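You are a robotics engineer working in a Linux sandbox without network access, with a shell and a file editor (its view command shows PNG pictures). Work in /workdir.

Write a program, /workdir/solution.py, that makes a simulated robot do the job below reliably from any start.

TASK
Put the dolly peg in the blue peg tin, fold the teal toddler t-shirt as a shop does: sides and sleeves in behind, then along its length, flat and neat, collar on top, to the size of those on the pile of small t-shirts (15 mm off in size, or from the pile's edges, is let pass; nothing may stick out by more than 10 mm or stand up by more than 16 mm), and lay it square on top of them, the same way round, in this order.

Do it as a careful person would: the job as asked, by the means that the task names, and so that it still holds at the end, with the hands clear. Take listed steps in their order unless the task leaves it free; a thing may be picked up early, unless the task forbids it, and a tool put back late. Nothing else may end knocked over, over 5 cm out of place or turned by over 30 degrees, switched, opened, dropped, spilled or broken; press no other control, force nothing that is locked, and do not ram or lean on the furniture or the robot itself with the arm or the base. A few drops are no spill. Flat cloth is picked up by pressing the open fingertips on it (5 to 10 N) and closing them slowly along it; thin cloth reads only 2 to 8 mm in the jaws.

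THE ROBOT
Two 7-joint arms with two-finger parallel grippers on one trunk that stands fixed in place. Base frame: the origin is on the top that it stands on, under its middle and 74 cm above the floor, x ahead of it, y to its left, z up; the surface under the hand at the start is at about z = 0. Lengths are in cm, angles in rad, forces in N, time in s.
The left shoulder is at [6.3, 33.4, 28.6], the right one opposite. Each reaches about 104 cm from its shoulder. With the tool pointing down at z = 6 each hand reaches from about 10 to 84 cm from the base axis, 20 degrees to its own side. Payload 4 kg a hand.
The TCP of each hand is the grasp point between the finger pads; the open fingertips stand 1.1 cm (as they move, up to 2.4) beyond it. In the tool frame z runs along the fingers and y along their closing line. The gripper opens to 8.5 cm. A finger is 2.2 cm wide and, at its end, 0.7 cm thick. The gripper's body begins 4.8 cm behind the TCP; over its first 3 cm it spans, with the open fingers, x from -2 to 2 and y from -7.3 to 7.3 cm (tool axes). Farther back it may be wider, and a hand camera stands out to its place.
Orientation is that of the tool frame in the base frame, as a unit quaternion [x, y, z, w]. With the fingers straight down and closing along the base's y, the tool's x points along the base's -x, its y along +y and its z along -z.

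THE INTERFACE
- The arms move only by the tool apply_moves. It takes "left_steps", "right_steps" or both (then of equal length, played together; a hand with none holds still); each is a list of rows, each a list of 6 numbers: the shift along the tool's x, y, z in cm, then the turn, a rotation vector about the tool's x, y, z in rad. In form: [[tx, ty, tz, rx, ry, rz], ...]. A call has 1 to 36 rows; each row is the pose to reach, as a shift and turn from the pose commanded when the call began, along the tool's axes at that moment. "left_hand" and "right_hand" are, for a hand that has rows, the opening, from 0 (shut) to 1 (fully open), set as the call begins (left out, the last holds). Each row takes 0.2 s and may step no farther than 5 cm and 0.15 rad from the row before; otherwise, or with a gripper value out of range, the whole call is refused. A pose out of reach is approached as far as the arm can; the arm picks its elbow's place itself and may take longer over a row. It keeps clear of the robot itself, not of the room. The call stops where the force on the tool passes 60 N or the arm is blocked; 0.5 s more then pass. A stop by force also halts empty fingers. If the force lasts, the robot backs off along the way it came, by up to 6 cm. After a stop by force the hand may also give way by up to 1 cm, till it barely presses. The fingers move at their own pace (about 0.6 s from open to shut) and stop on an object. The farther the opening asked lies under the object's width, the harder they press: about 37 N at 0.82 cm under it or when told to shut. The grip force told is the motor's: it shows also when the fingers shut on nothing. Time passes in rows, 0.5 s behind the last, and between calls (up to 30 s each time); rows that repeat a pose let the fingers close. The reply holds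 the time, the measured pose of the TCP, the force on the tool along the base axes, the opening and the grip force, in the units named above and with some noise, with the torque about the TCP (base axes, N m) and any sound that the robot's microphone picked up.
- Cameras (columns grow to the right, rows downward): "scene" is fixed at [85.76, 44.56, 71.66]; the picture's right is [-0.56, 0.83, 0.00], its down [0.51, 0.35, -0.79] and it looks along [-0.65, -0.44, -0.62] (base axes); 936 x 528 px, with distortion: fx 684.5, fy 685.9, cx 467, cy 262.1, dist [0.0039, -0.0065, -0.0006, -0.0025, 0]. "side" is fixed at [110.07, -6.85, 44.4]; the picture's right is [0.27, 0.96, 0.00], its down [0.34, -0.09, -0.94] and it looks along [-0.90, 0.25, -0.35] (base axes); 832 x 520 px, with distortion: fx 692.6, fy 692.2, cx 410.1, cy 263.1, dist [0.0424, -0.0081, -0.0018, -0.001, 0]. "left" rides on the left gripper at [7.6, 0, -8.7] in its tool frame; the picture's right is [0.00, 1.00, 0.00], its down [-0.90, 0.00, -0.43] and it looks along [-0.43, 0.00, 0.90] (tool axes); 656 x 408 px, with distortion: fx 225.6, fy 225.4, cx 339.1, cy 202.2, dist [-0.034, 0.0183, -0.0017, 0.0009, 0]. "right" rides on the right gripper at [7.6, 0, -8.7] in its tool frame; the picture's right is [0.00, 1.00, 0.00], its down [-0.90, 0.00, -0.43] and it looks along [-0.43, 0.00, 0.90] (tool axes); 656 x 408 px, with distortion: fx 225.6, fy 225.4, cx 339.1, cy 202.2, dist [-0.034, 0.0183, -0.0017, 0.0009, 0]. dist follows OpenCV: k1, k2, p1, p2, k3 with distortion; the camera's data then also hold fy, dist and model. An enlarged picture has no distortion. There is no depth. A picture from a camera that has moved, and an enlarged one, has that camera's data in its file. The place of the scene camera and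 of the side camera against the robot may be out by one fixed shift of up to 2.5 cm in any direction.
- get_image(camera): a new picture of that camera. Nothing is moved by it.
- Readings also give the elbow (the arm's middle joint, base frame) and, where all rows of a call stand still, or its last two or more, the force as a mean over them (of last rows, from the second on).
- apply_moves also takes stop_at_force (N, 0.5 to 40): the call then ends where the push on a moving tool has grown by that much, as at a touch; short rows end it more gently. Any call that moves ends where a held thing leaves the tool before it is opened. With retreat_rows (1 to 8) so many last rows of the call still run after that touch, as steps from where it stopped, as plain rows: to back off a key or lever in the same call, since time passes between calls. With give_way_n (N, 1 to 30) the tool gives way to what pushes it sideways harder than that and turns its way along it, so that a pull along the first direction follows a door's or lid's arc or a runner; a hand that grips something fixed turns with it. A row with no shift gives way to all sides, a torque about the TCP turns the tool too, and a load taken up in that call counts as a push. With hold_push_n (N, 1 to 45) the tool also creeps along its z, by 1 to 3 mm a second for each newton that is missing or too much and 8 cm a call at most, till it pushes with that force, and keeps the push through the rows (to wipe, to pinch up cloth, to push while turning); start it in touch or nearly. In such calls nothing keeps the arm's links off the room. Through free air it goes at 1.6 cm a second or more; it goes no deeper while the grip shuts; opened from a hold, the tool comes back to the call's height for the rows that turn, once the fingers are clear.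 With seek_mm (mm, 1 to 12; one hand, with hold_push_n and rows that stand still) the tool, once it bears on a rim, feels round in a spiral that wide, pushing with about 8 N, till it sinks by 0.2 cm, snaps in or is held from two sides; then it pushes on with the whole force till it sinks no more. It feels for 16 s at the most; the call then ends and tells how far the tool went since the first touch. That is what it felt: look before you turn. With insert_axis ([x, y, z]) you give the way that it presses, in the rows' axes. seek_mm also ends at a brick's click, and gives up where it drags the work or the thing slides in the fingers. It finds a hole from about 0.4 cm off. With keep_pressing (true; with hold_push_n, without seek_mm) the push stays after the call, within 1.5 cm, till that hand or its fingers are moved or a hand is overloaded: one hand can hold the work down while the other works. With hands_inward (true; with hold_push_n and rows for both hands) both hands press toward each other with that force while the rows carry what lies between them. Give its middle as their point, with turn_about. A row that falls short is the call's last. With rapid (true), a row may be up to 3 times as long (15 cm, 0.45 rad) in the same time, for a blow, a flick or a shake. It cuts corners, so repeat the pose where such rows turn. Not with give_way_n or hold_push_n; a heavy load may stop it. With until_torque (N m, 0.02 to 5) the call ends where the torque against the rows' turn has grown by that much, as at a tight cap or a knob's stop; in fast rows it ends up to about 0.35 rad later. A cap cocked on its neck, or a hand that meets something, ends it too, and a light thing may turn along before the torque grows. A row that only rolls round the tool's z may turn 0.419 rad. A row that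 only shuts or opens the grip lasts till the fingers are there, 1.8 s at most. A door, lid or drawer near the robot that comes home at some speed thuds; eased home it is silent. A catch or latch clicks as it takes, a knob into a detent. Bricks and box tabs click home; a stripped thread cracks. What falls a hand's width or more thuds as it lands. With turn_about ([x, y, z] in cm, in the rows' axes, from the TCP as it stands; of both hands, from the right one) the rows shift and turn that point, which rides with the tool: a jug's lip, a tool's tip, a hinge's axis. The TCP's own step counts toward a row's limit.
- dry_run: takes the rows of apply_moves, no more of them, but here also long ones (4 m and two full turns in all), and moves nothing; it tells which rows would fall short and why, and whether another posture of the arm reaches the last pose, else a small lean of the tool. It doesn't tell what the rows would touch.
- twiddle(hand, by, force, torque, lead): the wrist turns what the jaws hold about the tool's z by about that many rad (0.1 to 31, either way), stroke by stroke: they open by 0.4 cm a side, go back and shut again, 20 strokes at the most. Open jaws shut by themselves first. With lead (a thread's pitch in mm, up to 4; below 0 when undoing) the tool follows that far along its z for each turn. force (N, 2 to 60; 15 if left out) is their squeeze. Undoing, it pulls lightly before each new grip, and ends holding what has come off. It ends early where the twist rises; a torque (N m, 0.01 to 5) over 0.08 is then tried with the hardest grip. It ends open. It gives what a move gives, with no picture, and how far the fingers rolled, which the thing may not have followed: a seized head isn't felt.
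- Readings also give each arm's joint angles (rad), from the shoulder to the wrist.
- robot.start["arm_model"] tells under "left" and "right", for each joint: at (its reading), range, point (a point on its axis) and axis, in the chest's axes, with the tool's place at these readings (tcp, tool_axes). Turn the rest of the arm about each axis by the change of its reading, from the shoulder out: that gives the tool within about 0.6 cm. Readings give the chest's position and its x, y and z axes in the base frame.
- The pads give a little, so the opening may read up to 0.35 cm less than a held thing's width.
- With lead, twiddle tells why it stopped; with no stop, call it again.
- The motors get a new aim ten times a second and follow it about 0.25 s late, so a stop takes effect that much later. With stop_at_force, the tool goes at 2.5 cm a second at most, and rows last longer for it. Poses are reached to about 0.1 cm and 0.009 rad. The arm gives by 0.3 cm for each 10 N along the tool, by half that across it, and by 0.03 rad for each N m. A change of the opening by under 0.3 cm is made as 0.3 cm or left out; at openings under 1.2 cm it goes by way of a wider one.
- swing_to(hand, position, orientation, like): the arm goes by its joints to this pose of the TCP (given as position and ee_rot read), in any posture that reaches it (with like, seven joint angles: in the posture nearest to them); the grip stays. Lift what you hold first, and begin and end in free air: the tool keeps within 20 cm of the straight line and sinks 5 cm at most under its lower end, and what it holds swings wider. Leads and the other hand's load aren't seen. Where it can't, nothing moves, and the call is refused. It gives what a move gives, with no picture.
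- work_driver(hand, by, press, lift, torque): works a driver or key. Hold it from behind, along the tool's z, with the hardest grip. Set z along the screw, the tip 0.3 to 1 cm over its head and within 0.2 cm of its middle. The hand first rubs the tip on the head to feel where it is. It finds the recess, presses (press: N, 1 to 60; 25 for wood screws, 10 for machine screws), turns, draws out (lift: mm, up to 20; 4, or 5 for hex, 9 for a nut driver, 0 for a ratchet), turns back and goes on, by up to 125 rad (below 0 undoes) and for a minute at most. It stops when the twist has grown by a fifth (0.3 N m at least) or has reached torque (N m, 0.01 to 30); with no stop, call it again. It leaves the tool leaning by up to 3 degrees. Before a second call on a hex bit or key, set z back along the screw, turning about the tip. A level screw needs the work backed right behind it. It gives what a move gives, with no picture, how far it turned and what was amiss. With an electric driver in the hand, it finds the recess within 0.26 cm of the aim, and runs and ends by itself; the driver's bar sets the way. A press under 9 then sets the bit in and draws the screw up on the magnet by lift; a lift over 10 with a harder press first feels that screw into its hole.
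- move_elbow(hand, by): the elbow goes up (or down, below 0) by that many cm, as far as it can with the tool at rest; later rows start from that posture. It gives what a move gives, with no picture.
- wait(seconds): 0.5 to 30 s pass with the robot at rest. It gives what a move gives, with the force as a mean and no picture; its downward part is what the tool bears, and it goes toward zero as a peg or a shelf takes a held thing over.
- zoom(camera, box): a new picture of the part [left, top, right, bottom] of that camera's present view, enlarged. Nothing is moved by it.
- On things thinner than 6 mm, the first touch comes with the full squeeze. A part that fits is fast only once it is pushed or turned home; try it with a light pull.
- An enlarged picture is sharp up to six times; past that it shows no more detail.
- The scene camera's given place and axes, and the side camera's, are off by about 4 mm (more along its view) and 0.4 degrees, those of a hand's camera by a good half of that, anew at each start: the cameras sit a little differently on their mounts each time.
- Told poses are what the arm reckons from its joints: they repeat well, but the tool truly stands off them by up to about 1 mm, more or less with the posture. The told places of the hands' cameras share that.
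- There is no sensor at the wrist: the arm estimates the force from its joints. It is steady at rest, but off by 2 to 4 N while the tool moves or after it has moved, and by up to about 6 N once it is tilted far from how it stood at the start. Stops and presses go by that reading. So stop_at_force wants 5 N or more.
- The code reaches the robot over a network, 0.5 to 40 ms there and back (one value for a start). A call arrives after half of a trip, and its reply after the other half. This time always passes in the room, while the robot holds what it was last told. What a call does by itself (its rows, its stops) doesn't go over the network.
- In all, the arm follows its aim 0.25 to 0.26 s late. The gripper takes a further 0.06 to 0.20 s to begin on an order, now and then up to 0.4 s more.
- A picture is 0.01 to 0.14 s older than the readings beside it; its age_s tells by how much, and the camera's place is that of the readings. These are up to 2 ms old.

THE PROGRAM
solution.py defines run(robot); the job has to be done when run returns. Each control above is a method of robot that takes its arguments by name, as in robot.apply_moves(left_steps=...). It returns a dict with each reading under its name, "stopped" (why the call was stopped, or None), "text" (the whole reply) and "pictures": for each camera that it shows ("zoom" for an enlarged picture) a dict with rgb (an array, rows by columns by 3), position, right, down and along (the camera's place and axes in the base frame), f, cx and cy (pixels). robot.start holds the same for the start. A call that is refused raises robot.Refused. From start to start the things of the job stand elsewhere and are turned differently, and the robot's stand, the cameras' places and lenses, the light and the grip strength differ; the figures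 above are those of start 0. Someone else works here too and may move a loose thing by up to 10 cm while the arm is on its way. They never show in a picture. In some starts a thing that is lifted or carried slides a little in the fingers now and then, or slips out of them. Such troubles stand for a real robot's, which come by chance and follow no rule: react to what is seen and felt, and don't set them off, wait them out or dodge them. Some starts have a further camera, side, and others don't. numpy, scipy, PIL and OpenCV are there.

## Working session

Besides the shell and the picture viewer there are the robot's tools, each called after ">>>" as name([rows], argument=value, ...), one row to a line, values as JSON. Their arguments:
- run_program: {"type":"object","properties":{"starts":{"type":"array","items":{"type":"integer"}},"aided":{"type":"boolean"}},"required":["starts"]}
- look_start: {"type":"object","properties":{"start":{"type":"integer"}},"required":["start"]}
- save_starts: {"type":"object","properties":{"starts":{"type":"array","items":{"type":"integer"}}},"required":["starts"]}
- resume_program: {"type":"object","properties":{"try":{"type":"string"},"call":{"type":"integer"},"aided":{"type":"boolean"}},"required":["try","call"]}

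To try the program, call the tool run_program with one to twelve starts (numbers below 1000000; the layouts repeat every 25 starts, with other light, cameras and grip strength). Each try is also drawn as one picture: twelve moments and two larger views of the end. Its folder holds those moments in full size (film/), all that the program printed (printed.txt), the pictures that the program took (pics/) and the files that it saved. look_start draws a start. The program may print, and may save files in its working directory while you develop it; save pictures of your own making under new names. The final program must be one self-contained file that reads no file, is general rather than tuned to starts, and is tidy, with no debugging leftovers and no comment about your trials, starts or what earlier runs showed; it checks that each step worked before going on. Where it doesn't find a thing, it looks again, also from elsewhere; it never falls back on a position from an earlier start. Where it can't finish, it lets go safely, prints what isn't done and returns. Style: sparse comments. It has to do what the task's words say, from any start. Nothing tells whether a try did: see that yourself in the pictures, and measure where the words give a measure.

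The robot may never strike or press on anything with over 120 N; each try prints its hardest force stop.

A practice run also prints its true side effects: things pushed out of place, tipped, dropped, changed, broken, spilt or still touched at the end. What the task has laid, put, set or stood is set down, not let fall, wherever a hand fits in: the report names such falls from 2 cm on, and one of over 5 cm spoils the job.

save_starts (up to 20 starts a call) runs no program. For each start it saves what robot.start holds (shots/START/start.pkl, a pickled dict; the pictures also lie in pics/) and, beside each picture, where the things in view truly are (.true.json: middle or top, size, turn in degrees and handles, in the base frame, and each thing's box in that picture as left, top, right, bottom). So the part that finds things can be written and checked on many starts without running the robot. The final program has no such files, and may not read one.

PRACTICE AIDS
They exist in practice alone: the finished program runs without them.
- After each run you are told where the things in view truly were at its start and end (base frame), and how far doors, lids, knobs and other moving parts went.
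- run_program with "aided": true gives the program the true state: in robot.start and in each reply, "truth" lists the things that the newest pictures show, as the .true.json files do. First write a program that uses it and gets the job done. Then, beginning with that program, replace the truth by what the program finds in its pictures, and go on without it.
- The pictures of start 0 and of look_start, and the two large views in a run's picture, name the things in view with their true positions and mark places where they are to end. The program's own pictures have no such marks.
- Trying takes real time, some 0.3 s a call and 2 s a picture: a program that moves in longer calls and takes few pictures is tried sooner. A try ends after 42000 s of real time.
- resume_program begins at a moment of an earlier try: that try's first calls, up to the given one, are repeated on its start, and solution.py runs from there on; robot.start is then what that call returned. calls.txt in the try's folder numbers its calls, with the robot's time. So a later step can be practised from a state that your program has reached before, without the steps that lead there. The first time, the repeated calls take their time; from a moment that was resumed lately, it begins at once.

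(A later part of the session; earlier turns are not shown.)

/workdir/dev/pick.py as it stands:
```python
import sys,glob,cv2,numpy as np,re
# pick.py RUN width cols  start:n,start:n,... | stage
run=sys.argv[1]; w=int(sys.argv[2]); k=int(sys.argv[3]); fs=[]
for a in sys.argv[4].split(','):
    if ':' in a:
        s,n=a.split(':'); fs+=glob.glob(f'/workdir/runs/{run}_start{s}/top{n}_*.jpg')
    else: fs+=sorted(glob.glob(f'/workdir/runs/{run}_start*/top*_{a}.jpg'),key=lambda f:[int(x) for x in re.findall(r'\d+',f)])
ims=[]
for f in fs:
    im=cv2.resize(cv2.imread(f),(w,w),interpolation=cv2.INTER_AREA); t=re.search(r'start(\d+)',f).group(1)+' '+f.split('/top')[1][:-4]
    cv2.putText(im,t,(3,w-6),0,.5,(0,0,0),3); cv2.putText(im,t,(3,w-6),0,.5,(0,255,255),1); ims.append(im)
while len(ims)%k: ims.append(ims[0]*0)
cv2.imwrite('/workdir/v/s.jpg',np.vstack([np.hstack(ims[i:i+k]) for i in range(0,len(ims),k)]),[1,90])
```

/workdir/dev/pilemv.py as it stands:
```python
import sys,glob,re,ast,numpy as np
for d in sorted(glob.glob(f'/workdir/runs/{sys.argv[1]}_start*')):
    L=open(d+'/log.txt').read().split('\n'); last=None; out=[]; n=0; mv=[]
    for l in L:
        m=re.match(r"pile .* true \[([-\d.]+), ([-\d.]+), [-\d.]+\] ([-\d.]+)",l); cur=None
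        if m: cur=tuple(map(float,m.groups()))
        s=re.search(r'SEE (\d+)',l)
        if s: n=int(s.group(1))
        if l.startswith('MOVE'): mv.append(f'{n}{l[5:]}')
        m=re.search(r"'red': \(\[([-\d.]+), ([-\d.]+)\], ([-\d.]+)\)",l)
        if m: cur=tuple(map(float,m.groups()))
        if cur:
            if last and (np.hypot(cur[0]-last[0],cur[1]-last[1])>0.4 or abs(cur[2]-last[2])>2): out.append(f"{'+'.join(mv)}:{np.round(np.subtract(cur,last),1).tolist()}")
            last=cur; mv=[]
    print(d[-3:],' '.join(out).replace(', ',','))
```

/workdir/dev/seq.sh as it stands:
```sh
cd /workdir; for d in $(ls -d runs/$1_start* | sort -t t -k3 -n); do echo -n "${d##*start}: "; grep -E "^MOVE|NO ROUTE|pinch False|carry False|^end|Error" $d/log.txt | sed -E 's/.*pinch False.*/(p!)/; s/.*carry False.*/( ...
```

>>> run_program(starts=[575,576,578,579,580,582,585,586,589,591,592,594], aided=true)

```text
start 575: the program ran to its end; ended at 1310 s after 668 calls; force stops 0; side effects: none; picture: runs/038_start575/film.png
truly, at the start (base frame, cm): dolly peg middle [49.2, -2.4, 0.8], turned -30.0 degrees; peg tin top [42.7, 11.6, 0.4], turned 165.0 degrees; teal toddler t-shirt middle [10.7, 15.0, 2.3], its own corners (two of the hem, then the upper outer ends) [[6.9, 6.7, 0.2], [15.8, 8.7, 1.5], [21.1, 14.0, 1.1], [0.6, 18.4, 0.1]], the middle of its top edge [20.0, 21.4, 1.5], 24% lying open; folded red t-shirt middle [27.5, -19.0, 3.0], turned -65.0 degrees; blue peg tin middle [42.7, 11.6, 1.8], turned 165.0 degrees; folded cream t-shirt middle [28.1, -19.6, 1.0], turned -68.0 degrees
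truly, at the end (base frame, cm): dolly peg middle [44.1, 12.7, 1.3], turned -37.0 degrees; peg tin top [44.0, 13.1, 0.5], turned 143.0 degrees; teal toddler t-shirt middle [25.8, 7.5, 1.7], its own corners (two of the hem, then the upper outer ends) [[40.7, 6.9, 0.2], [30.4, 3.4, 0.2], [26.5, 2.2, 0.8], [40.7, 9.8, 1.0]], the middle of its top edge [22.2, -1.9, 0.4], 32% lying open
truly, parts that move: brown carton right top flap turns from 90 (shut) to 0 (open) degrees: -0 at the start, -0 to -0 on the way, -0 at the end
CRASH

start 576: the program ran to its end; ended at 1361 s after 658 calls; force stops 0; side effects: none; picture: runs/038_start576/film.png
truly, at the start (base frame, cm): dolly peg middle [50.2, 8.6, 0.8], turned 22.0 degrees; peg tin top [46.1, 21.7, 0.4], turned 7.0 degrees; teal toddler t-shirt middle [22.0, -3.5, 2.3], its own corners (two of the hem, then the upper outer ends) [[22.3, -12.6, 0.2], [29.4, -6.9, 1.5], [31.7, 0.3, 1.1], [11.4, -5.1, 0.1]], the middle of its top edge [27.3, 6.4, 1.5], 24% lying open; folded red t-shirt middle [48.3, -9.8, 3.0], turned -21.0 degrees; folded cream t-shirt middle [49.2, -9.9, 1.0], turned -24.0 degrees; blue peg tin middle [46.1, 21.7, 1.8], turned 7.0 degrees
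truly, at the end (base frame, cm): dolly peg middle [46.2, 21.3, 1.2], turned 6.0 degrees; peg tin top [46.1, 21.3, 0.4], turned 7.0 degrees; teal toddler t-shirt middle [48.1, -9.4, 5.0], its own corners (two of the hem, then the upper outer ends) [[47.0, 3.3, 3.4], [55.1, -1.0, 5.2], [51.5, -4.9, 4.9], [53.2, -6.8, 5.0]], the middle of its top edge [48.4, -1.4, 4.9], 32% lying open; blue peg tin middle [46.1, 21.3, 1.8], turned 7.0 degrees
truly, parts that move: brown carton right top flap turns from 90 (shut) to 0 (open) degrees: -0 at the start, -0 to -0 on the way, -0 at the end; brown carton right wall turns from 90 (shut) to 0 (open) degrees: 2 at the start, 2 to 2 on the way, 2 at the end; brown carton back top flap turns from 90 (shut) to 0 (open) degrees: 0 at the start, 0 to 0 on the way, 0 at the end; brown carton back wall turns from 90 (shut) to 0 (open) degrees: 178 at the start, 178 to 178 on the way, 178 at the end
CRASH

start 578: the program ran to its end; ended at 1219 s after 586 calls; force stops 0; side effects: none; picture: runs/038_start578/film.png
truly, at the start (base frame, cm): dolly peg middle [49.0, -4.2, 0.8], turned -53.0 degrees; peg tin top [48.9, 13.3, 0.4], turned -58.0 degrees; teal toddler t-shirt middle [18.5, 3.2, 2.3], its own corners (two of the hem, then the upper outer ends) [[13.3, -4.3, 0.2], [22.4, -3.8, 1.5], [28.5, 0.5, 1.1], [9.0, 8.3, 0.1]], the middle of its top edge [28.7, 8.0, 1.5], 24% lying open; folded red t-shirt middle [30.3, -14.7, 3.0], turned -68.0 degrees; folded cream t-shirt middle [30.9, -15.4, 1.0], turned -70.0 degrees; blue peg tin middle [48.9, 13.3, 1.8], turned -58.0 degrees
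truly, at the end (base frame, cm): dolly peg middle [10.2, 53.6, 1.2], turned -36.0 degrees; peg tin top [10.0, 53.9, 0.4], turned -36.0 degrees; teal toddler t-shirt middle [30.2, 16.3, 0.5], its own corners (two of the hem, then the upper outer ends) [[17.4, -5.5, 0.7], [7.4, 20.4, 0.5], [28.7, 37.4, 0.1], [42.1, 3.2, 0.1]], the middle of its top edge [46.4, 23.3, 0.2], 95% lying open
truly, parts that move: brown carton back top flap turns from 90 (shut) to 0 (open) degrees: 0 at the start, 0 to 0 on the way, 0 at the end; brown carton right wall turns from 90 (shut) to 0 (open) degrees: 2 at the start, 2 to 2 on the way, 2 at the end; brown carton right bottom flap turns from 90 (shut) to 0 (open) degrees: -0 at the start, -0 to -0 on the way, -0 at the end; brown carton back wall turns from 90 (shut) to 0 (open) degrees: 178 at the start, 178 to 178 on the way, 178 at the end; brown carton back bottom flap turns from 90 (shut) to 0 (open) degrees: 0 at the start, 0 to 0 on the way, 0 at the end
CRASH

start 579: the program ran to its end; ended at 1205 s after 529 calls; force stops 0; side effects: none; picture: runs/038_start579/film.png
truly, at the start (base frame, cm): dolly peg middle [41.3, 8.3, 0.8], turned -19.0 degrees; peg tin top [51.6, 25.3, 0.4], turned -21.0 degrees; teal toddler t-shirt middle [20.9, 2.7, 2.3], its own corners (two of the hem, then the upper outer ends) [[22.0, -6.3, 0.2], [28.5, 0.1, 1.5], [30.2, 7.4, 1.1], [10.4, 0.1, 0.1]], the middle of its top edge [25.2, 13.1, 1.5], 24% lying open; folded red t-shirt middle [42.5, -12.1, 3.0], turned 12.0 degrees; folded cream t-shirt middle [42.7, -11.4, 1.0], turned 10.0 degrees; blue peg tin middle [51.6, 25.3, 1.8], turned -21.0 degrees
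truly, at the end (base frame, cm): dolly peg middle [52.3, 25.2, 1.2], turned -21.0 degrees; peg tin top [52.0, 25.2, 0.4], turned -21.0 degrees; teal toddler t-shirt middle [31.4, 9.5, 0.6], its own corners (two of the hem, then the upper outer ends) [[35.4, 32.1, 1.0], [10.6, 18.7, 0.2], [15.2, -7.8, 1.3], [55.1, 11.8, 1.8]], the middle of its top edge [31.9, 8.5, 0.6], 75% lying open; blue peg tin middle [52.0, 25.2, 1.8], turned -21.0 degrees
truly, parts that move: brown carton right top flap turns from 90 (shut) to 0 (open) degrees: -0 at the start, -0 to -0 on the way, -0 at the end
CRASH

start 580: the program ran to its end; ended at 1240 s after 545 calls; force stops 0; side effects: none; picture: runs/038_start580/film.png
truly, at the start (base frame, cm): dolly peg middle [35.5, -10.1, 0.8], turned -48.0 degrees; peg tin top [45.9, -4.5, 0.4], turned -40.0 degrees; teal toddler t-shirt middle [15.4, 9.6, 2.3], its own corners (two of the hem, then the upper outer ends) [[13.8, 0.8, 0.2], [22.0, 4.9, 1.5], [25.7, 11.3, 1.1], [4.7, 10.3, 0.1]], the middle of its top edge [22.7, 18.2, 1.5], 24% lying open; blue peg tin middle [45.9, -4.5, 1.8], turned -40.0 degrees; folded red t-shirt middle [16.7, -12.8, 3.0], turned -59.0 degrees; folded cream t-shirt middle [17.4, -13.2, 1.0], turned -62.0 degrees
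truly, at the end (base frame, cm): dolly peg middle [46.3, -4.0, 1.2], turned -42.0 degrees; peg tin top [46.2, -4.0, 0.4], turned -42.0 degrees; teal toddler t-shirt middle [14.6, -14.5, 5.0], its own corners (two of the hem, then the upper outer ends) [[19.6, -2.4, 4.8], [26.4, -12.8, 5.1], [13.4, -10.4, 4.8], [17.4, -17.0, 5.4]], the middle of its top edge [21.6, -9.0, 4.7], 30% lying open; blue peg tin middle [46.2, -4.0, 1.8], turned -42.0 degrees; folded red t-shirt middle [16.7, -12.8, 3.0], turned -59.0 degrees; folded cream t-shirt middle [17.4, -13.2, 1.0], turned -62.0 degrees
CRASH

start 582: the program ran to its end; ended at 1174 s after 549 calls; force stops 0; side effects: none; picture: runs/038_start582/film.png
truly, at the start (base frame, cm): dolly peg middle [42.3, -6.6, 0.8], turned -35.0 degrees; peg tin top [43.5, 9.6, 0.4], turned -52.0 degrees; teal toddler t-shirt middle [12.9, 9.8, 2.3], its own corners (two of the hem, then the upper outer ends) [[8.6, 1.8, 0.2], [17.6, 3.3, 1.5], [23.2, 8.3, 1.1], [2.9, 13.7, 0.1]], the middle of its top edge [22.4, 15.7, 1.5], 24% lying open; blue peg tin middle [43.5, 9.6, 1.8], turned -52.0 degrees; folded red t-shirt middle [20.6, -16.9, 3.0], turned -54.0 degrees; folded cream t-shirt middle [21.4, -17.2, 1.0], turned -57.0 degrees
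truly, at the end (base frame, cm): dolly peg middle [47.4, 8.2, 1.2], turned -76.0 degrees; peg tin top [47.3, 8.1, 0.4], turned -76.0 degrees; teal toddler t-shirt middle [34.2, 6.9, 1.2], its own corners (two of the hem, then the upper outer ends) [[38.1, -16.5, 0.6], [38.9, 1.3, 0.2], [23.5, 23.7, 0.2], [27.0, 11.0, 1.0]], the middle of its top edge [36.6, 22.0, 2.5], 44% lying open
CRASH

start 585: the program ran to its end; ended at 1245 s after 530 calls; force stops 0; side effects: none; picture: runs/038_start585/film.png
truly, at the start (base frame, cm): dolly peg middle [37.4, -3.6, 0.8], turned 154.0 degrees; peg tin top [49.4, 3.7, 0.4], turned -47.0 degrees; teal toddler t-shirt middle [14.1, 9.4, 2.3], its own corners (two of the hem, then the upper outer ends) [[10.0, 1.3, 0.2], [19.0, 3.0, 1.5], [24.5, 8.2, 1.1], [4.0, 13.1, 0.1]], the middle of its top edge [23.5, 15.6, 1.5], 24% lying open; blue peg tin middle [49.4, 3.7, 1.8], turned -47.0 degrees; folded red t-shirt middle [21.5, -18.0, 3.0], turned -29.0 degrees; folded cream t-shirt middle [22.0, -17.6, 1.0], turned -31.0 degrees
truly, at the end (base frame, cm): dolly peg middle [53.4, 7.3, 1.3], turned 134.0 degrees; peg tin top [53.1, 7.2, 0.6], turned -47.0 degrees; teal toddler t-shirt middle [30.6, 3.8, 1.4], its own corners (two of the hem, then the upper outer ends) [[33.2, 4.6, 0.3], [52.2, 2.6, 0.1], [37.0, -8.9, 0.4], [7.7, 11.6, 1.0]], the middle of its top edge [24.9, 4.6, 0.5], 43% lying open
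CRASH

start 586: the program ran to its end; ended at 1165 s after 562 calls; force stops 0; side effects: none; picture: runs/038_start586/film.png
truly, at the start (base frame, cm): dolly peg middle [38.3, -21.7, 0.8], turned -42.0 degrees; peg tin top [48.2, -18.5, 0.4], turned -22.0 degrees; teal toddler t-shirt middle [9.9, -16.0, 2.3], its own corners (two of the hem, then the upper outer ends) [[3.0, -22.0, 0.2], [12.0, -23.8, 1.5], [19.0, -21.1, 1.1], [2.0, -8.8, 0.1]], the middle of its top edge [20.9, -13.9, 1.5], 24% lying open; folded red t-shirt middle [22.6, -43.9, 3.0], turned -22.0 degrees; folded cream t-shirt middle [23.0, -43.4, 1.0], turned -25.0 degrees; blue peg tin middle [48.2, -18.5, 1.8], turned -22.0 degrees
truly, at the end (base frame, cm): dolly peg middle [48.4, -18.4, 1.2], turned -23.0 degrees; peg tin top [48.2, -18.6, 0.4], turned -23.0 degrees; teal toddler t-shirt middle [22.6, -45.8, 5.1], its own corners (two of the hem, then the upper outer ends) [[18.6, -33.8, 4.0], [32.1, -38.6, 4.8], [18.2, -41.9, 5.0], [25.3, -42.5, 5.5]], the middle of its top edge [28.5, -38.2, 4.9], 29% lying open
truly, parts that move: brown carton right top flap turns from 90 (shut) to 0 (open) degrees: -0 at the start, -0 to -0 on the way, -0 at the end; brown carton back top flap turns from 90 (shut) to 0 (open) degrees: 0 at the start, 0 to 0 on the way, 0 at the end; brown carton right wall turns from 90 (shut) to 0 (open) degrees: 2 at the start, 2 to 2 on the way, 2 at the end
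The peg is in the tin and the t-shirt lies folded on the pile.

start 589: the program ran to its end; ended at 960 s after 451 calls; force stops 0; side effects: none; picture: runs/038_start589/film.png
truly, at the start (base frame, cm): dolly peg middle [42.7, -6.4, 0.8], turned -51.0 degrees; peg tin top [48.3, 6.8, 0.4], turned -13.0 degrees; teal toddler t-shirt middle [16.7, 5.7, 2.3], its own corners (two of the hem, then the upper outer ends) [[14.0, -3.1, 0.2], [22.6, 0.2, 1.5], [27.1, 6.2, 1.1], [6.1, 7.6, 0.1]], the middle of its top edge [24.9, 13.4, 1.5], 24% lying open; folded red t-shirt middle [29.3, -15.7, 3.0], turned -50.0 degrees; folded cream t-shirt middle [30.1, -15.9, 1.0], turned -52.0 degrees; blue peg tin middle [48.3, 6.8, 1.8], turned -13.0 degrees
truly, at the end (base frame, cm): dolly peg middle [48.4, 7.3, 1.2], turned -14.0 degrees; peg tin top [48.5, 7.2, 0.4], turned -14.0 degrees; teal toddler t-shirt middle [27.8, -16.6, 5.0], its own corners (two of the hem, then the upper outer ends) [[32.2, -4.5, 5.3], [39.6, -13.4, 4.8], [26.7, -13.8, 4.6], [29.3, -19.8, 5.9]], the middle of its top edge [35.3, -11.1, 4.9], 30% lying open
truly, parts that move: brown carton right wall turns from 90 (shut) to 0 (open) degrees: 2 at the start, 2 to 2 on the way, 2 at the end; brown carton right bottom flap turns from 90 (shut) to 0 (open) degrees: -0 at the start, -0 to -0 on the way, -0 at the end
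The peg is in the tin and the t-shirt lies folded on the pile.

start 591: the program ran to its end; ended at 1242 s after 530 calls; force stops 0; side effects: none; picture: runs/038_start591/film.png
truly, at the start (base frame, cm): dolly peg middle [47.5, -3.6, 0.8], turned 141.0 degrees; peg tin top [53.0, 8.3, 0.4], turned -73.0 degrees; teal toddler t-shirt middle [10.7, 12.6, 2.3], its own corners (two of the hem, then the upper outer ends) [[7.4, 4.2, 0.2], [16.2, 6.7, 1.5], [21.1, 12.3, 1.1], [0.4, 15.4, 0.1]], the middle of its top edge [19.5, 19.7, 1.5], 24% lying open; folded red t-shirt middle [25.8, -12.7, 3.0], turned -30.0 degrees; blue peg tin middle [53.0, 8.3, 1.8], turned -73.0 degrees; folded cream t-shirt middle [26.4, -12.3, 1.0], turned -32.0 degrees
truly, at the end (base frame, cm): dolly peg middle [20.0, 43.6, 1.2], turned 130.0 degrees; peg tin top [19.9, 43.5, 0.4], turned -50.0 degrees; teal toddler t-shirt middle [35.4, 13.6, 0.4], its own corners (two of the hem, then the upper outer ends) [[59.1, 12.6, 0.2], [42.8, -7.2, 1.2], [17.7, -0.1, 0.9], [40.1, 36.9, -0.5]], the middle of its top edge [21.2, 22.6, 0.2], 94% lying open; blue peg tin middle [19.9, 43.5, 1.8], turned -50.0 degrees
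truly, parts that move: brown carton right top flap turns from 90 (shut) to 0 (open) degrees: -0 at the start, -0 to -0 on the way, -0 at the end; brown carton back top flap turns from 90 (shut) to 0 (open) degrees: 0 at the start, 0 to 0 on the way, 0 at the end; brown carton right bottom flap turns from 90 (shut) to 0 (open) degrees: -0 at the start, -0 to -0 on the way, -0 at the end; brown carton right wall turns from 90 (shut) to 0 (open) degrees: 2 at the start, 2 to 2 on the way, 2 at the end
CRASH

start 592: the program ran to its end; ended at 1147 s after 500 calls; force stops 0; side effects: none; picture: runs/038_start592/film.png
truly, at the start (base frame, cm): dolly peg middle [40.7, -11.6, 0.8], turned -38.0 degrees; peg tin top [40.7, 2.8, 0.4], turned 115.0 degrees; teal toddler t-shirt middle [15.0, 8.9, 2.3], its own corners (two of the hem, then the upper outer ends) [[11.1, 0.7, 0.2], [20.1, 2.6, 1.5], [25.4, 7.9, 1.1], [4.9, 12.4, 0.1]], the middle of its top edge [24.3, 15.3, 1.5], 24% lying open; blue peg tin middle [40.7, 2.8, 1.8], turned 115.0 degrees; folded red t-shirt middle [19.4, -14.5, 3.0], turned -59.0 degrees; folded cream t-shirt middle [20.1, -15.0, 1.0], turned -61.0 degrees
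truly, at the end (base frame, cm): dolly peg middle [23.1, 31.9, 1.2], turned -50.0 degrees; peg tin top [23.1, 32.2, 0.4], turned 130.0 degrees; teal toddler t-shirt middle [34.3, 5.6, 0.5], its own corners (two of the hem, then the upper outer ends) [[36.3, 29.2, 0.5], [57.8, 9.3, 0.8], [44.1, -16.3, 1.4], [10.6, 12.7, 1.0]], the middle of its top edge [32.1, 3.7, 0.6], 80% lying open
CRASH

start 594: the program ran to its end; ended at 936 s after 434 calls; force stops 0; side effects: none; picture: runs/038_start594/film.png
truly, at the start (base frame, cm): dolly peg middle [37.0, -7.7, 0.8], turned -21.0 degrees; peg tin top [58.1, 3.8, 0.4], turned -53.0 degrees; teal toddler t-shirt middle [18.0, 6.9, 2.3], its own corners (two of the hem, then the upper outer ends) [[12.1, 0.0, 0.2], [21.3, -0.5, 1.5], [27.8, 3.2, 1.1], [9.1, 13.0, 0.1]], the middle of its top edge [28.6, 10.7, 1.5], 24% lying open; folded red t-shirt middle [22.4, -19.3, 3.0], turned -80.0 degrees; folded cream t-shirt middle [22.5, -20.1, 1.0], turned -83.0 degrees; blue peg tin middle [58.1, 3.8, 1.8], turned -53.0 degrees
truly, at the end (base frame, cm): dolly peg middle [58.1, 4.0, 1.2], turned -53.0 degrees; peg tin top [58.1, 3.8, 0.4], turned -53.0 degrees; teal toddler t-shirt middle [20.8, -19.9, 5.1], its own corners (two of the hem, then the upper outer ends) [[31.0, -14.8, 5.2], [30.4, -25.0, 4.5], [22.0, -16.7, 5.4], [23.4, -22.0, 4.5]], the middle of its top edge [29.9, -18.2, 4.8], 29% lying open
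truly, parts that move: brown carton right wall turns from 90 (shut) to 0 (open) degrees: 2 at the start, 2 to 2 on the way, 2 at the end; brown carton right top flap turns from 90 (shut) to 0 (open) degrees: -0 at the start, -0 to -0 on the way, -0 at the end; brown carton right bottom flap turns from 90 (shut) to 0 (open) degrees: -0 at the start, -0 to -0 on the way, -0 at the end; brown carton back top flap turns from 90 (shut) to 0 (open) degrees: 0 at the start, 0 to 0 on the way, 0 at the end; brown carton back wall turns from 90 (shut) to 0 (open) degrees: 178 at the start, 178 to 178 on the way, 178 at the end
The peg is in the tin and the t-shirt lies folded on the pile.
```

```bash
cd /workdir; for d in runs/038_start*; do echo "== $d"; grep -A40 Traceback $d/log.txt | tail -9 | cut -c1-200; done 2>&1 | head -120
```

```text
== runs/038_start575
  File "solution.py", line 1762, in run
    try: run0(robot)
         ~~~~^^^^^^^
  File "solution.py", line 1650, in run
    undone += ["the tin is not back in its place"] * tin.aside
              ~~~~~~~~~~~~~~~~~~~~~~~~~~~~~~~~~~~~~^~~~~~~~~~~
TypeError: can't multiply sequence by non-int of type 'numpy.bool'

end 5682
== runs/038_start576
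  File "solution.py", line 1762, in run
    try: run0(robot)
         ~~~~^^^^^^^
  File "solution.py", line 1650, in run
    undone += ["the tin is not back in its place"] * tin.aside
              ~~~~~~~~~~~~~~~~~~~~~~~~~~~~~~~~~~~~~^~~~~~~~~~~
TypeError: can't multiply sequence by non-int of type 'numpy.bool'

end 5491
== runs/038_start578
  File "solution.py", line 1762, in run
    try: run0(robot)
         ~~~~^^^^^^^
  File "solution.py", line 1650, in run
    undone += ["the tin is not back in its place"] * tin.aside
              ~~~~~~~~~~~~~~~~~~~~~~~~~~~~~~~~~~~~~^~~~~~~~~~~
TypeError: can't multiply sequence by non-int of type 'numpy.bool'

end 5382
== runs/038_start579
  File "solution.py", line 1762, in run
    try: run0(robot)
         ~~~~^^^^^^^
  File "solution.py", line 1650, in run
    undone += ["the tin is not back in its place"] * tin.aside
              ~~~~~~~~~~~~~~~~~~~~~~~~~~~~~~~~~~~~~^~~~~~~~~~~
TypeError: can't multiply sequence by non-int of type 'numpy.bool'

end 5475
== runs/038_start580
  File "solution.py", line 1762, in run
    try: run0(robot)
         ~~~~^^^^^^^
  File "solution.py", line 1650, in run
    undone += ["the tin is not back in its place"] * tin.aside
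              ~~~~~~~~~~~~~~~~~~~~~~~~~~~~~~~~~~~~~^~~~~~~~~~~
TypeError: can't multiply sequence by non-int of type 'numpy.bool'

end 5619
== runs/038_start582
  File "solution.py", line 1762, in run
    try: run0(robot)
         ~~~~^^^^^^^
  File "solution.py", line 1650, in run
    undone += ["the tin is not back in its place"] * tin.aside
              ~~~~~~~~~~~~~~~~~~~~~~~~~~~~~~~~~~~~~^~~~~~~~~~~
TypeError: can't multiply sequence by non-int of type 'numpy.bool'

end 5557
== runs/038_start585
  File "solution.py", line 1762, in run
    try: run0(robot)
         ~~~~^^^^^^^
  File "solution.py", line 1650, in run
    undone += ["the tin is not back in its place"] * tin.aside
              ~~~~~~~~~~~~~~~~~~~~~~~~~~~~~~~~~~~~~^~~~~~~~~~~
TypeError: can't multiply sequence by non-int of type 'numpy.bool'

end 5549
== runs/038_start586
== runs/038_start589
== runs/038_start591
  File "solution.py", line 1762, in run
    try: run0(robot)
         ~~~~^^^^^^^
  File "solution.py", line 1650, in run
    undone += ["the tin is not back in its place"] * tin.aside
              ~~~~~~~~~~~~~~~~~~~~~~~~~~~~~~~~~~~~~^~~~~~~~~~~
TypeError: can't multiply sequence by non-int of type 'numpy.bool'

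end 5490
== runs/038_start592
  File "solution.py", line 1762, in run
    try: run0(robot)
         ~~~~^^^^^^^
  File "solution.py", line 1650, in run
    undone += ["the tin is not back in its place"] * tin.aside
              ~~~~~~~~~~~~~~~~~~~~~~~~~~~~~~~~~~~~~^~~~~~~~~~~
TypeError: can't multiply sequence by non-int of type 'numpy.bool'

end 5582
== runs/038_start594
```

```bash
cd /workdir; sh dev/seq.sh 038 | cut -c1-300; python3 dev/pilemv.py 038 | cut -c1-200
```

```text
575: kite kite kite hung open side strip packet stacked stacked kite kite hung kite hung cuffs open open open open side strip NR packet stacked stacked kite TypeError: can't multiply sequence by non-int of type 'numpy.bool' end 5682 CRASH
576: kite hung cuffs open open side strip kite hung side side NR open cuffs open open cuffs open side NR open side strip packet stacked stacked stacked TypeError: can't multiply sequence by non-int of type 'numpy.bool' end 5491 CRASH
578: kite hung kite hung open open open side strip NR NR NR kite kite hung open open open side strip NR packet stacked stacked stacked stacked kite kite hung open TypeError: can't multiply sequence by non-int of type 'numpy.bool' end 5382 CRASH
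579: kite hung cuffs open open side strip NR NR NR kite hung kite hung cuffs open open open side NR side side strip packet stacked kite kite hung TypeError: can't multiply sequence by non-int of type 'numpy.bool' end 5475 CRASH
580: kite kite kite hung kite kite kite hung open open side strip packet kite hung cuffs side NR NR kite hung cuffs open open side strip packet stacked TypeError: can't multiply sequence by non-int of type 'numpy.bool' end 5619 CRASH
582: kite hung cuffs open side strip packet kite hung cuffs open open side open side strip packet stacked stacked stacked stacked stacked stacked kite TypeError: can't multiply sequence by non-int of type 'numpy.bool' end 5557 CRASH
585: kite hung cuffs open side strip NR NR NR cuffs (c!) kite hung open side strip NR NR NR open side strip NR NR NR open kite hung kite hung open open side strip NR NR NR open kite TypeError: can't multiply sequence by non-int of type 'numpy.bool' end 5549 CRASH
586: kite NR kite kite hung cuffs open open side strip packet stacked NR kite hung open cuffs open open open open side strip packet stacked end 4766 The peg is in the tin and the t-shirt lies folded on the pil
589: kite hung cuffs open open side strip NR NR NR open kite kite hung kite hung cuffs open side strip NR NR packet stacked end 4613 The peg is in the tin and the t-shirt lies folded on the pil
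591: kite hung cuffs open NR NR cuffs open open side strip NR NR packet stacked stacked kite hung cuffs kite hung open open NR kite hung kite hung cuffs open open TypeError: can't multiply sequence by non-int of type 'numpy.bool' end 5490 CRASH
592: kite hung kite hung cuffs open open open side strip packet stacked kite kite hung cuffs open open side strip packet stacked stacked kite kite hung TypeError: can't multiply sequence by non-int of type 'numpy.bool' end 5582 CRASH
594: kite hung cuffs open side (c!) NR NR kite hung open side strip packet stacked kite kite hung open open side strip packet stacked end 4492 The peg is in the tin and the t-shirt lies folded on the pil
575 12stacked:[0.4,0.8,3.0] 28stacked:[1.3,1.2,2.0] 29kite:[1.1,1.9,-1.0]
576 
578 
579 
580 
582 21stacked:[1.1,0.6,-4.0] 22stacked:[-0.4,0.9,0.0] 26kite:[-0.6,-0.6,3.0]
585 
586 14kite+15hung+16open:[0.9,-1.2,-2.0]
589 
591 14stacked:[1.6,1.2,-5.0]
592 24stacked:[3.8,1.3,-11.0]
594 
```

```bash
cd /workdir; python3 dev/stat.py 038 m | cut -c1-900; grep -H "NO ROUTE packet\|berth" runs/038_start*/log.txt | sed 's/runs.038_start//; s/.log.txt//; s/, /,/g' | cut -c1-170
```

```text
575 None
    side -2° 9.5 m0.29 t3.2 | strip [17.8,38.6] r0.8 t3.4 | packet [17.4,20.3] r0.2 t3.8 | stacked [17.5,18.6] r0.5 t7.7 off [-0.1,-1.2] max 1.9 | H/3.3/2.1 | H/2.7/1.6 | H/2.7/1.8 | H/2.5/1.6 | stacked [18.5,21.2] r0.7 t7.3 off [-0.1,2.3] max 3.1 | side -2° 8.8 m0.35 t5.2 | strip [17.2,38.9] r0.4 t4.3 | packet [17.9,19.9] r0.7 t4.2 | stacked [18.0,18.5] r0.3 t8.1 off [0.2,-0.4] max 1.4 | H/3.6/2.8 | H/3.1/2.2 | H/2.9/2.1 | H/2.6/1.9 | stacked [19.5,20.5] r1.0 t7.4 off [0.3,2.0] max 2.8
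576 None
    side -3° 8.3 m0.33 t2.9 | strip [17.3,38.4] r1.2 t3.1 | side -4° 7.7 m0.20 t2.6 | side 2° 9.8 m0.40 t3.2 | strip [16.8,38.2] r0.8 t3.5 | packet [17.1,18.7] r0.3 t4.1 | stacked [17.8,19.1] r1.1 t7.7 off [-0.0,1.0] max 1.6 | H/3.4/2.6 | H/2.8/2.1 | H/2.7/2.1 | H/2.9/2.2 | stacked [18.3,20.0] r0.9 t7.3 off [0.2,1.8] max 1.9 | H/3.0/2.1 | H/2.6/2.0 | H/2.7/2.0 | H/2.5/1.8 | stacked [19.1,20.4] r1.1 t7.1 off [-0.6,1.6] max 2.2 | H/3.0/2.1 | H/2.4/1.7
578 None
    side 3° 8.1 m0.20 t2.3 | strip [16.6,38.7] r0.8 t2.6 | side -2° 9.0 m0.14 t2.8 | strip [16.9,38.9] r0.9 t3.2 | packet [17.0,20.3] r0.2 t3.7 | stacked [16.5,18.9] r1.0 t8.2 off [-0.8,-0.4] max 2.4 | stacked [17.7,20.1] r0.5 t7.4 off [-0.2,1.4] max 1.6 | H/3.2/2.4 | H/2.5/1.7 | stacked [18.3,20.4] r1.2 t7.1 off [0.5,1.3] max 2.0 | H/2.5/1.9 | stacked [18.7,20.6] r1.4 t7.1 off [0.5,1.6] max 2.1 | H/2.8/1.9 | H/2.4/1.6
579 None
    side 2° 8.2 m0.21 t2.3 | strip [16.5,39.1] r0.7 t2.9 | side -1° 8.7 m0.29 t3.3 | side 6° 8.6 m0.22 t3.6 | side 1° 8.9 m0.30 t3.3 | strip [16.4,39.1] r0.3 t3.2 | packet [16.9,19.6] r0.2 t3.7 | stacked [17.0,19.3] r1.2 t7.9 off [-1.0,0.6] max 2.0 | H/3.6/2.1 | H/2.8/1.9 | H/2.6/2.0
580 None
    side 1° 8.3 m0.23 t2.3 | strip [17.0,38.9] r0.4 t2.5 | packet [17.2,21.4] r0.3 t3.5 | side 4° 9.3 m0.41 t4.5 | side 2° 8.5 m0.32 t2.2 | strip [16.8,38.9] r0.8 t2.9 | packet [17.3,21.0] r0.1 t3.4 | stacked [17.4,19.2] r1.0 t7.7 off [0.3,-0.9] max 1.6 | H/3.1/2.0 | H/2.6/1.8 | H/2.6/1.7 | H/2.4/1.8
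582 None
    side 3° 8.7 m0.25 t3.2 | strip [17.3,39.0] r0.7 t3.9 | packet [17.5,21.1] r0.3 t3.7 | side 1° 8.6 m0.60 t4.5 | side 4° 8.5 m0.23 t5.0 | strip [16.1,39.2] r0.6 t4.1 | packet [16.5,20.9] r0.1 t3.7 | stacked [16.4,18.2] r0.6 t8.5 off [0.0,-0.3] max 1.6 | H/3.5/2.3 | H/2.7/1.9 | H/2.6/1.8 | H/2.4/1.8 | stacked [17.9,19.5] r1.1 t7.6 off [0.5,2.2] max 3.2 | stacked [18.0,20.2] r1.0 t7.6 off [1.1,1.6] max 2.6 | stacked [18.0,20.5] r1.0 t7.5 off [1.0,1.5] max 2.8 | stacked [17.9,20.9] r1.1 t7.7 off [1.0,1.9] max 3.4 | stacked [18.1,21.3] r1.6 t7.6 off [0.7,2.4] max 3.7
585 None
    side 4° 8.3 m0.18 t2.7 | strip [17.2,38.9] r0.6 t3.3 | side 3° 8.1 m0.20 t2.6 | strip [17.0,38.9] r0.5 t3.4 | side 3° 8.7 m0.18 t2.4 | strip [17.2,38.8] r0.5 t3.2 | side 2° 9.4 m0.19 t2.2 | strip [16.7,38.8] r0.5 t2.8
586 None
    side -2° 9.2 m0.36 t2.1 | strip [16.2,38.8] r0.4 t3.8 | packet [16.5,19.6] r0.6 t3.7 | stacked [16.9,18.6] r0.6 t7.9 off [-0.7,-0.2] max 1.7 | H/3.5/2.4 | H/2.6/1.6 | H/3.0/1.9 | H/2.3/1.6 | side -2° 9.7 m0.28 t3.3 | strip [17.1,38.8] r0.4 t2.9 | packet [17.0,19.8] r0.2 t3.6 | stacked [17.7,18.8] r0.7 t7.5 off [-0.5,0.2] max 1.0 | H/3.5/2.4 | H/2.8/1.6 | H/2.3/1.5
589 None
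    side 3° 8.7 m0.21 t2.4 | strip [16.7,38.9] r0.9 t2.8 | side 1° 8.7 m0.21 t2.2 | strip [17.3,38.8] r0.5 t3.7 | packet [17.9,21.0] r0.5 t3.2 | stacked [17.7,18.8] r0.8 t8.1 off [-0.4,0.5] max 1.2 | H/3.6/2.2 | H/2.8/1.7 | H/2.9/2.0 | H/2.0/1.3
591 None
    side 1° 8.9 m0.27 t2.1 | strip [17.5,39.2] r0.3 t3.7 | packet [17.5,19.7] r0.2 t3.6 | stacked [17.6,19.4] r1.0 t7.7 off [-1.0,-0.3] max 2.0 | H/3.2/2.0 | H/2.7/2.0 | H/2.5/1.6 | stacked [18.5,20.0] r1.2 t7.3 off [0.2,1.5] max 2.2
592 None
    side 3° 9.3 m0.41 t2.5 | strip [16.6,37.7] r0.9 t4.3 | packet [17.2,20.0] r0.4 t3.7 | stacked [16.6,18.6] r1.4 t7.9 off [-1.4,-1.2] max 2.4 | side 3° 9.0 m0.39 t2.1 | strip [17.1,38.4] r0.9 t3.7 | packet [16.8,21.0] r0.4 t3.7 | stacked [16.8,19.0] r0.7 t8.2 off [-1.4,-0.4] max 2.5 | stacked [18.0,17.5] r1.0 t7.6 off [-0.1,-0.1] max 2.0
594 None
    side -1° 8.7 m0.26 t2.5 | strip [16.9,38.6] r0.6 t4.2 | packet [18.0,20.4] r0.4 t3.2 | stacked [17.6,18.1] r1.2 t7.8 off [0.5,0.1] max 1.6 | H/3.2/2.2 | H/2.8/1.9 | H/2.4/1.7 | side -0° 9.0 m0.21 t2.3 | strip [17.5,38.8] r0.5 t3.5 | packet [18.2,19.5] r0.3 t3.5 | stacked [17.8,19.1] r0.3 t7.6 off [0.0,0.1] max 0.5 | H/3.0/1.9 | H/2.5/1.7
575:        berth [28.5,10.1] 169.2 6.0
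575:   NO ROUTE packet 0.5 L:near key 5 of 9 [[20.7,21.8,11.1,1.5,0.4,0.4],[19.3,8.2,11.3,4.7,0.1,0.6]]
576:        berth [29.5,12.3] 221.5 8.5
578:        berth [26.5,13.2] 174.7 12.1
578:   NO ROUTE packet 2.7 L:own15 key 8 of 9 [[14.2,28.5,5.4,2.3,0.9,0.5],[8.9,15.9,5.4,7.6,0.1,0.6]]
578:   NO ROUTE packet 2.2 L:twist key 1 of 10 [[51.9,10.1,0.0,6.1,-0.4,-0.9],[45.2,-1.7,0.0,4.3,-0.0,-0.0]]
578:   NO ROUTE packet 1.2 L:own15 key 9 of 10 [[21.4,25.0,5.4,3.5,1.3,0.4],[16.1,12.4,5.4,4.2,0.4,0.2]]
578:   NO ROUTE packet 1.1 L:own17 key 8 of 9 [[13.2,35.6,5.4,4.1,-0.3,-1.0],[7.1,23.5,5.4,7.4,0.8,-0.2]]
579:        berth [28.9,12.9] 41.1 9.4
579:   NO ROUTE packet 1.1 L:twist key 1 of 9 [[5.9,10.1,0.0,4.8,-0.4,0.2],[14.0,-0.9,0.0,2.3,-0.2,0.2]]
579:   NO ROUTE packet 1.2 L:body17 key 2 of 10 [[2.9,7.5,1.0,5.2,-0.8,-0.4],[11.0,-3.5,1.0,5.4,-0.2,0.2]]
579:   NO ROUTE packet 3.3 L:body16 key 2 of 10 [[-0.2,4.9,1.0,3.4,0.5,-1.2],[7.9,-6.1,1.0,2.3,-0.1,0.1]]
580:        berth [35.9,12.0] 133.6 30.3
582:        berth [36.6,10.0] 136.9 24.9
585:        berth [33.3,11.5] 148.2 25.9
585:   NO ROUTE packet 1.0 R:near key 6 of 9 [[19.5,19.6,7.6,0.9,0.2,0.3],[13.4,7.4,7.3,4.1,0.4,0.5]]
585:   NO ROUTE packet 1.1 R:twist key 1 of 10 [[50.8,1.6,0.0,4.2,-0.1,-0.2],[43.1,-9.7,0.0,6.7,-0.1,-0.3]]
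585:   NO ROUTE packet 0.3 L:near key 9 of 10 [[21.6,18.3,5.4,0.9,1.3,0.0],[15.7,6.1,5.4,4.2,0.2,0.1]]
585:   NO ROUTE packet 0.5 L:body8 key 8 of 9 [[13.9,22.4,5.4,3.7,0.7,0.4],[7.9,10.1,5.4,4.2,0.1,0.3]]
585:   NO ROUTE packet 0.8 L:body7 key 8 of 10 [[20.0,19.1,2.0,3.6,1.2,0.2],[14.0,6.8,2.0,4.2,0.4,0.0]]
585:   NO ROUTE packet 0.3 R:body9 key 8 of 10 [[23.5,17.1,2.0,4.2,0.1,0.1],[17.5,4.9,2.0,4.3,0.6,-0.1]]
585:   NO ROUTE packet 0.6 L:near key 8 of 9 [[14.4,21.9,5.4,3.8,0.7,0.4],[8.5,9.7,5.4,4.2,0.1,0.3]]
585:   NO ROUTE packet 0.3 L:body7 key 8 of 10 [[20.5,18.7,2.0,3.6,1.1,0.1],[14.7,6.5,2.0,4.2,0.4,0.1]]
585:   NO ROUTE packet 1.2 R:twist key 1 of 10 [[50.7,2.9,0.0,1.1,-0.2,-0.3],[44.0,-8.9,0.0,6.7,0.0,-0.3]]
585:   NO ROUTE packet 1.1 R:twist key 1 of 9 [[50.5,1.2,0.0,4.2,-0.1,-0.1],[42.7,-10.0,0.0,6.7,-0.1,-0.3]]
585:   NO ROUTE packet 0.4 L:own18 key 9 of 10 [[18.9,20.9,5.4,3.5,1.1,0.2],[12.3,9.0,5.4,4.2,0.4,0.0]]
585:   NO ROUTE packet 3.0 R:body7 key 9 of 10 [[22.3,18.8,5.4,-0.0,1.4,-0.2],[15.7,6.9,5.4,3.1,1.4,-0.3]]
586:        berth [31.5,-9.1] 358.5 4.1
589:        berth [27.1,12.3] 172.9 10.8
589:   NO ROUTE packet 2.2 L:body7 key 7 of 9 [[17.4,27.0,2.0,3.7,1.2,0.6],[12.2,14.4,2.0,4.2,0.1,0.3]]
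589:   NO ROUTE packet 2.2 L:twist key 1 of 10 [[52.8,8.5,0.0,6.1,-0.4,-0.9],[45.4,-3.0,0.0,4.2,-0.0,-0.0]]
589:   NO ROUTE packet 1.0 L:own13 key 9 of 10 [[21.9,24.6,5.4,3.4,1.2,0.3],[16.7,12.0,5.4,4.2,0.4,0.1]]
589:   NO ROUTE packet 18.1 cross key 8 of 9 [[1.9,24.5,5.4,3.3,1.1,-0.6],[1.7,10.9,5.4,4.7,0.3,-0.1]]
589:   NO ROUTE packet 0.5 L:own17 key 9 of 10 [[5.9,24.4,5.4,1.5,0.8,0.4],[5.7,10.8,5.4,1.8,-0.1,0.2]]
591:        berth [32.6,17.5] 154.3 22.9
591:   NO ROUTE packet 1.1 R:twist key 1 of 9 [[54.5,15.1,0.0,1.2,-0.2,-0.3],[48.9,2.7,0.0,6.8,0.0,-0.2]]
591:   NO ROUTE packet 1.7 L:room14 key 8 of 10 [[22.4,29.3,2.0,1.7,0.4,-1.0],[17.1,16.8,2.0,7.4,0.7,-0.2]]
592:        berth [40.5,8.2] 125.7 41.2
594:        berth [27.4,13.8] 237.3 5.4
```

```bash
cd /workdir; python3 dev/pick.py 038 250 8 stacked,pressed
```

```text
(no output)
```

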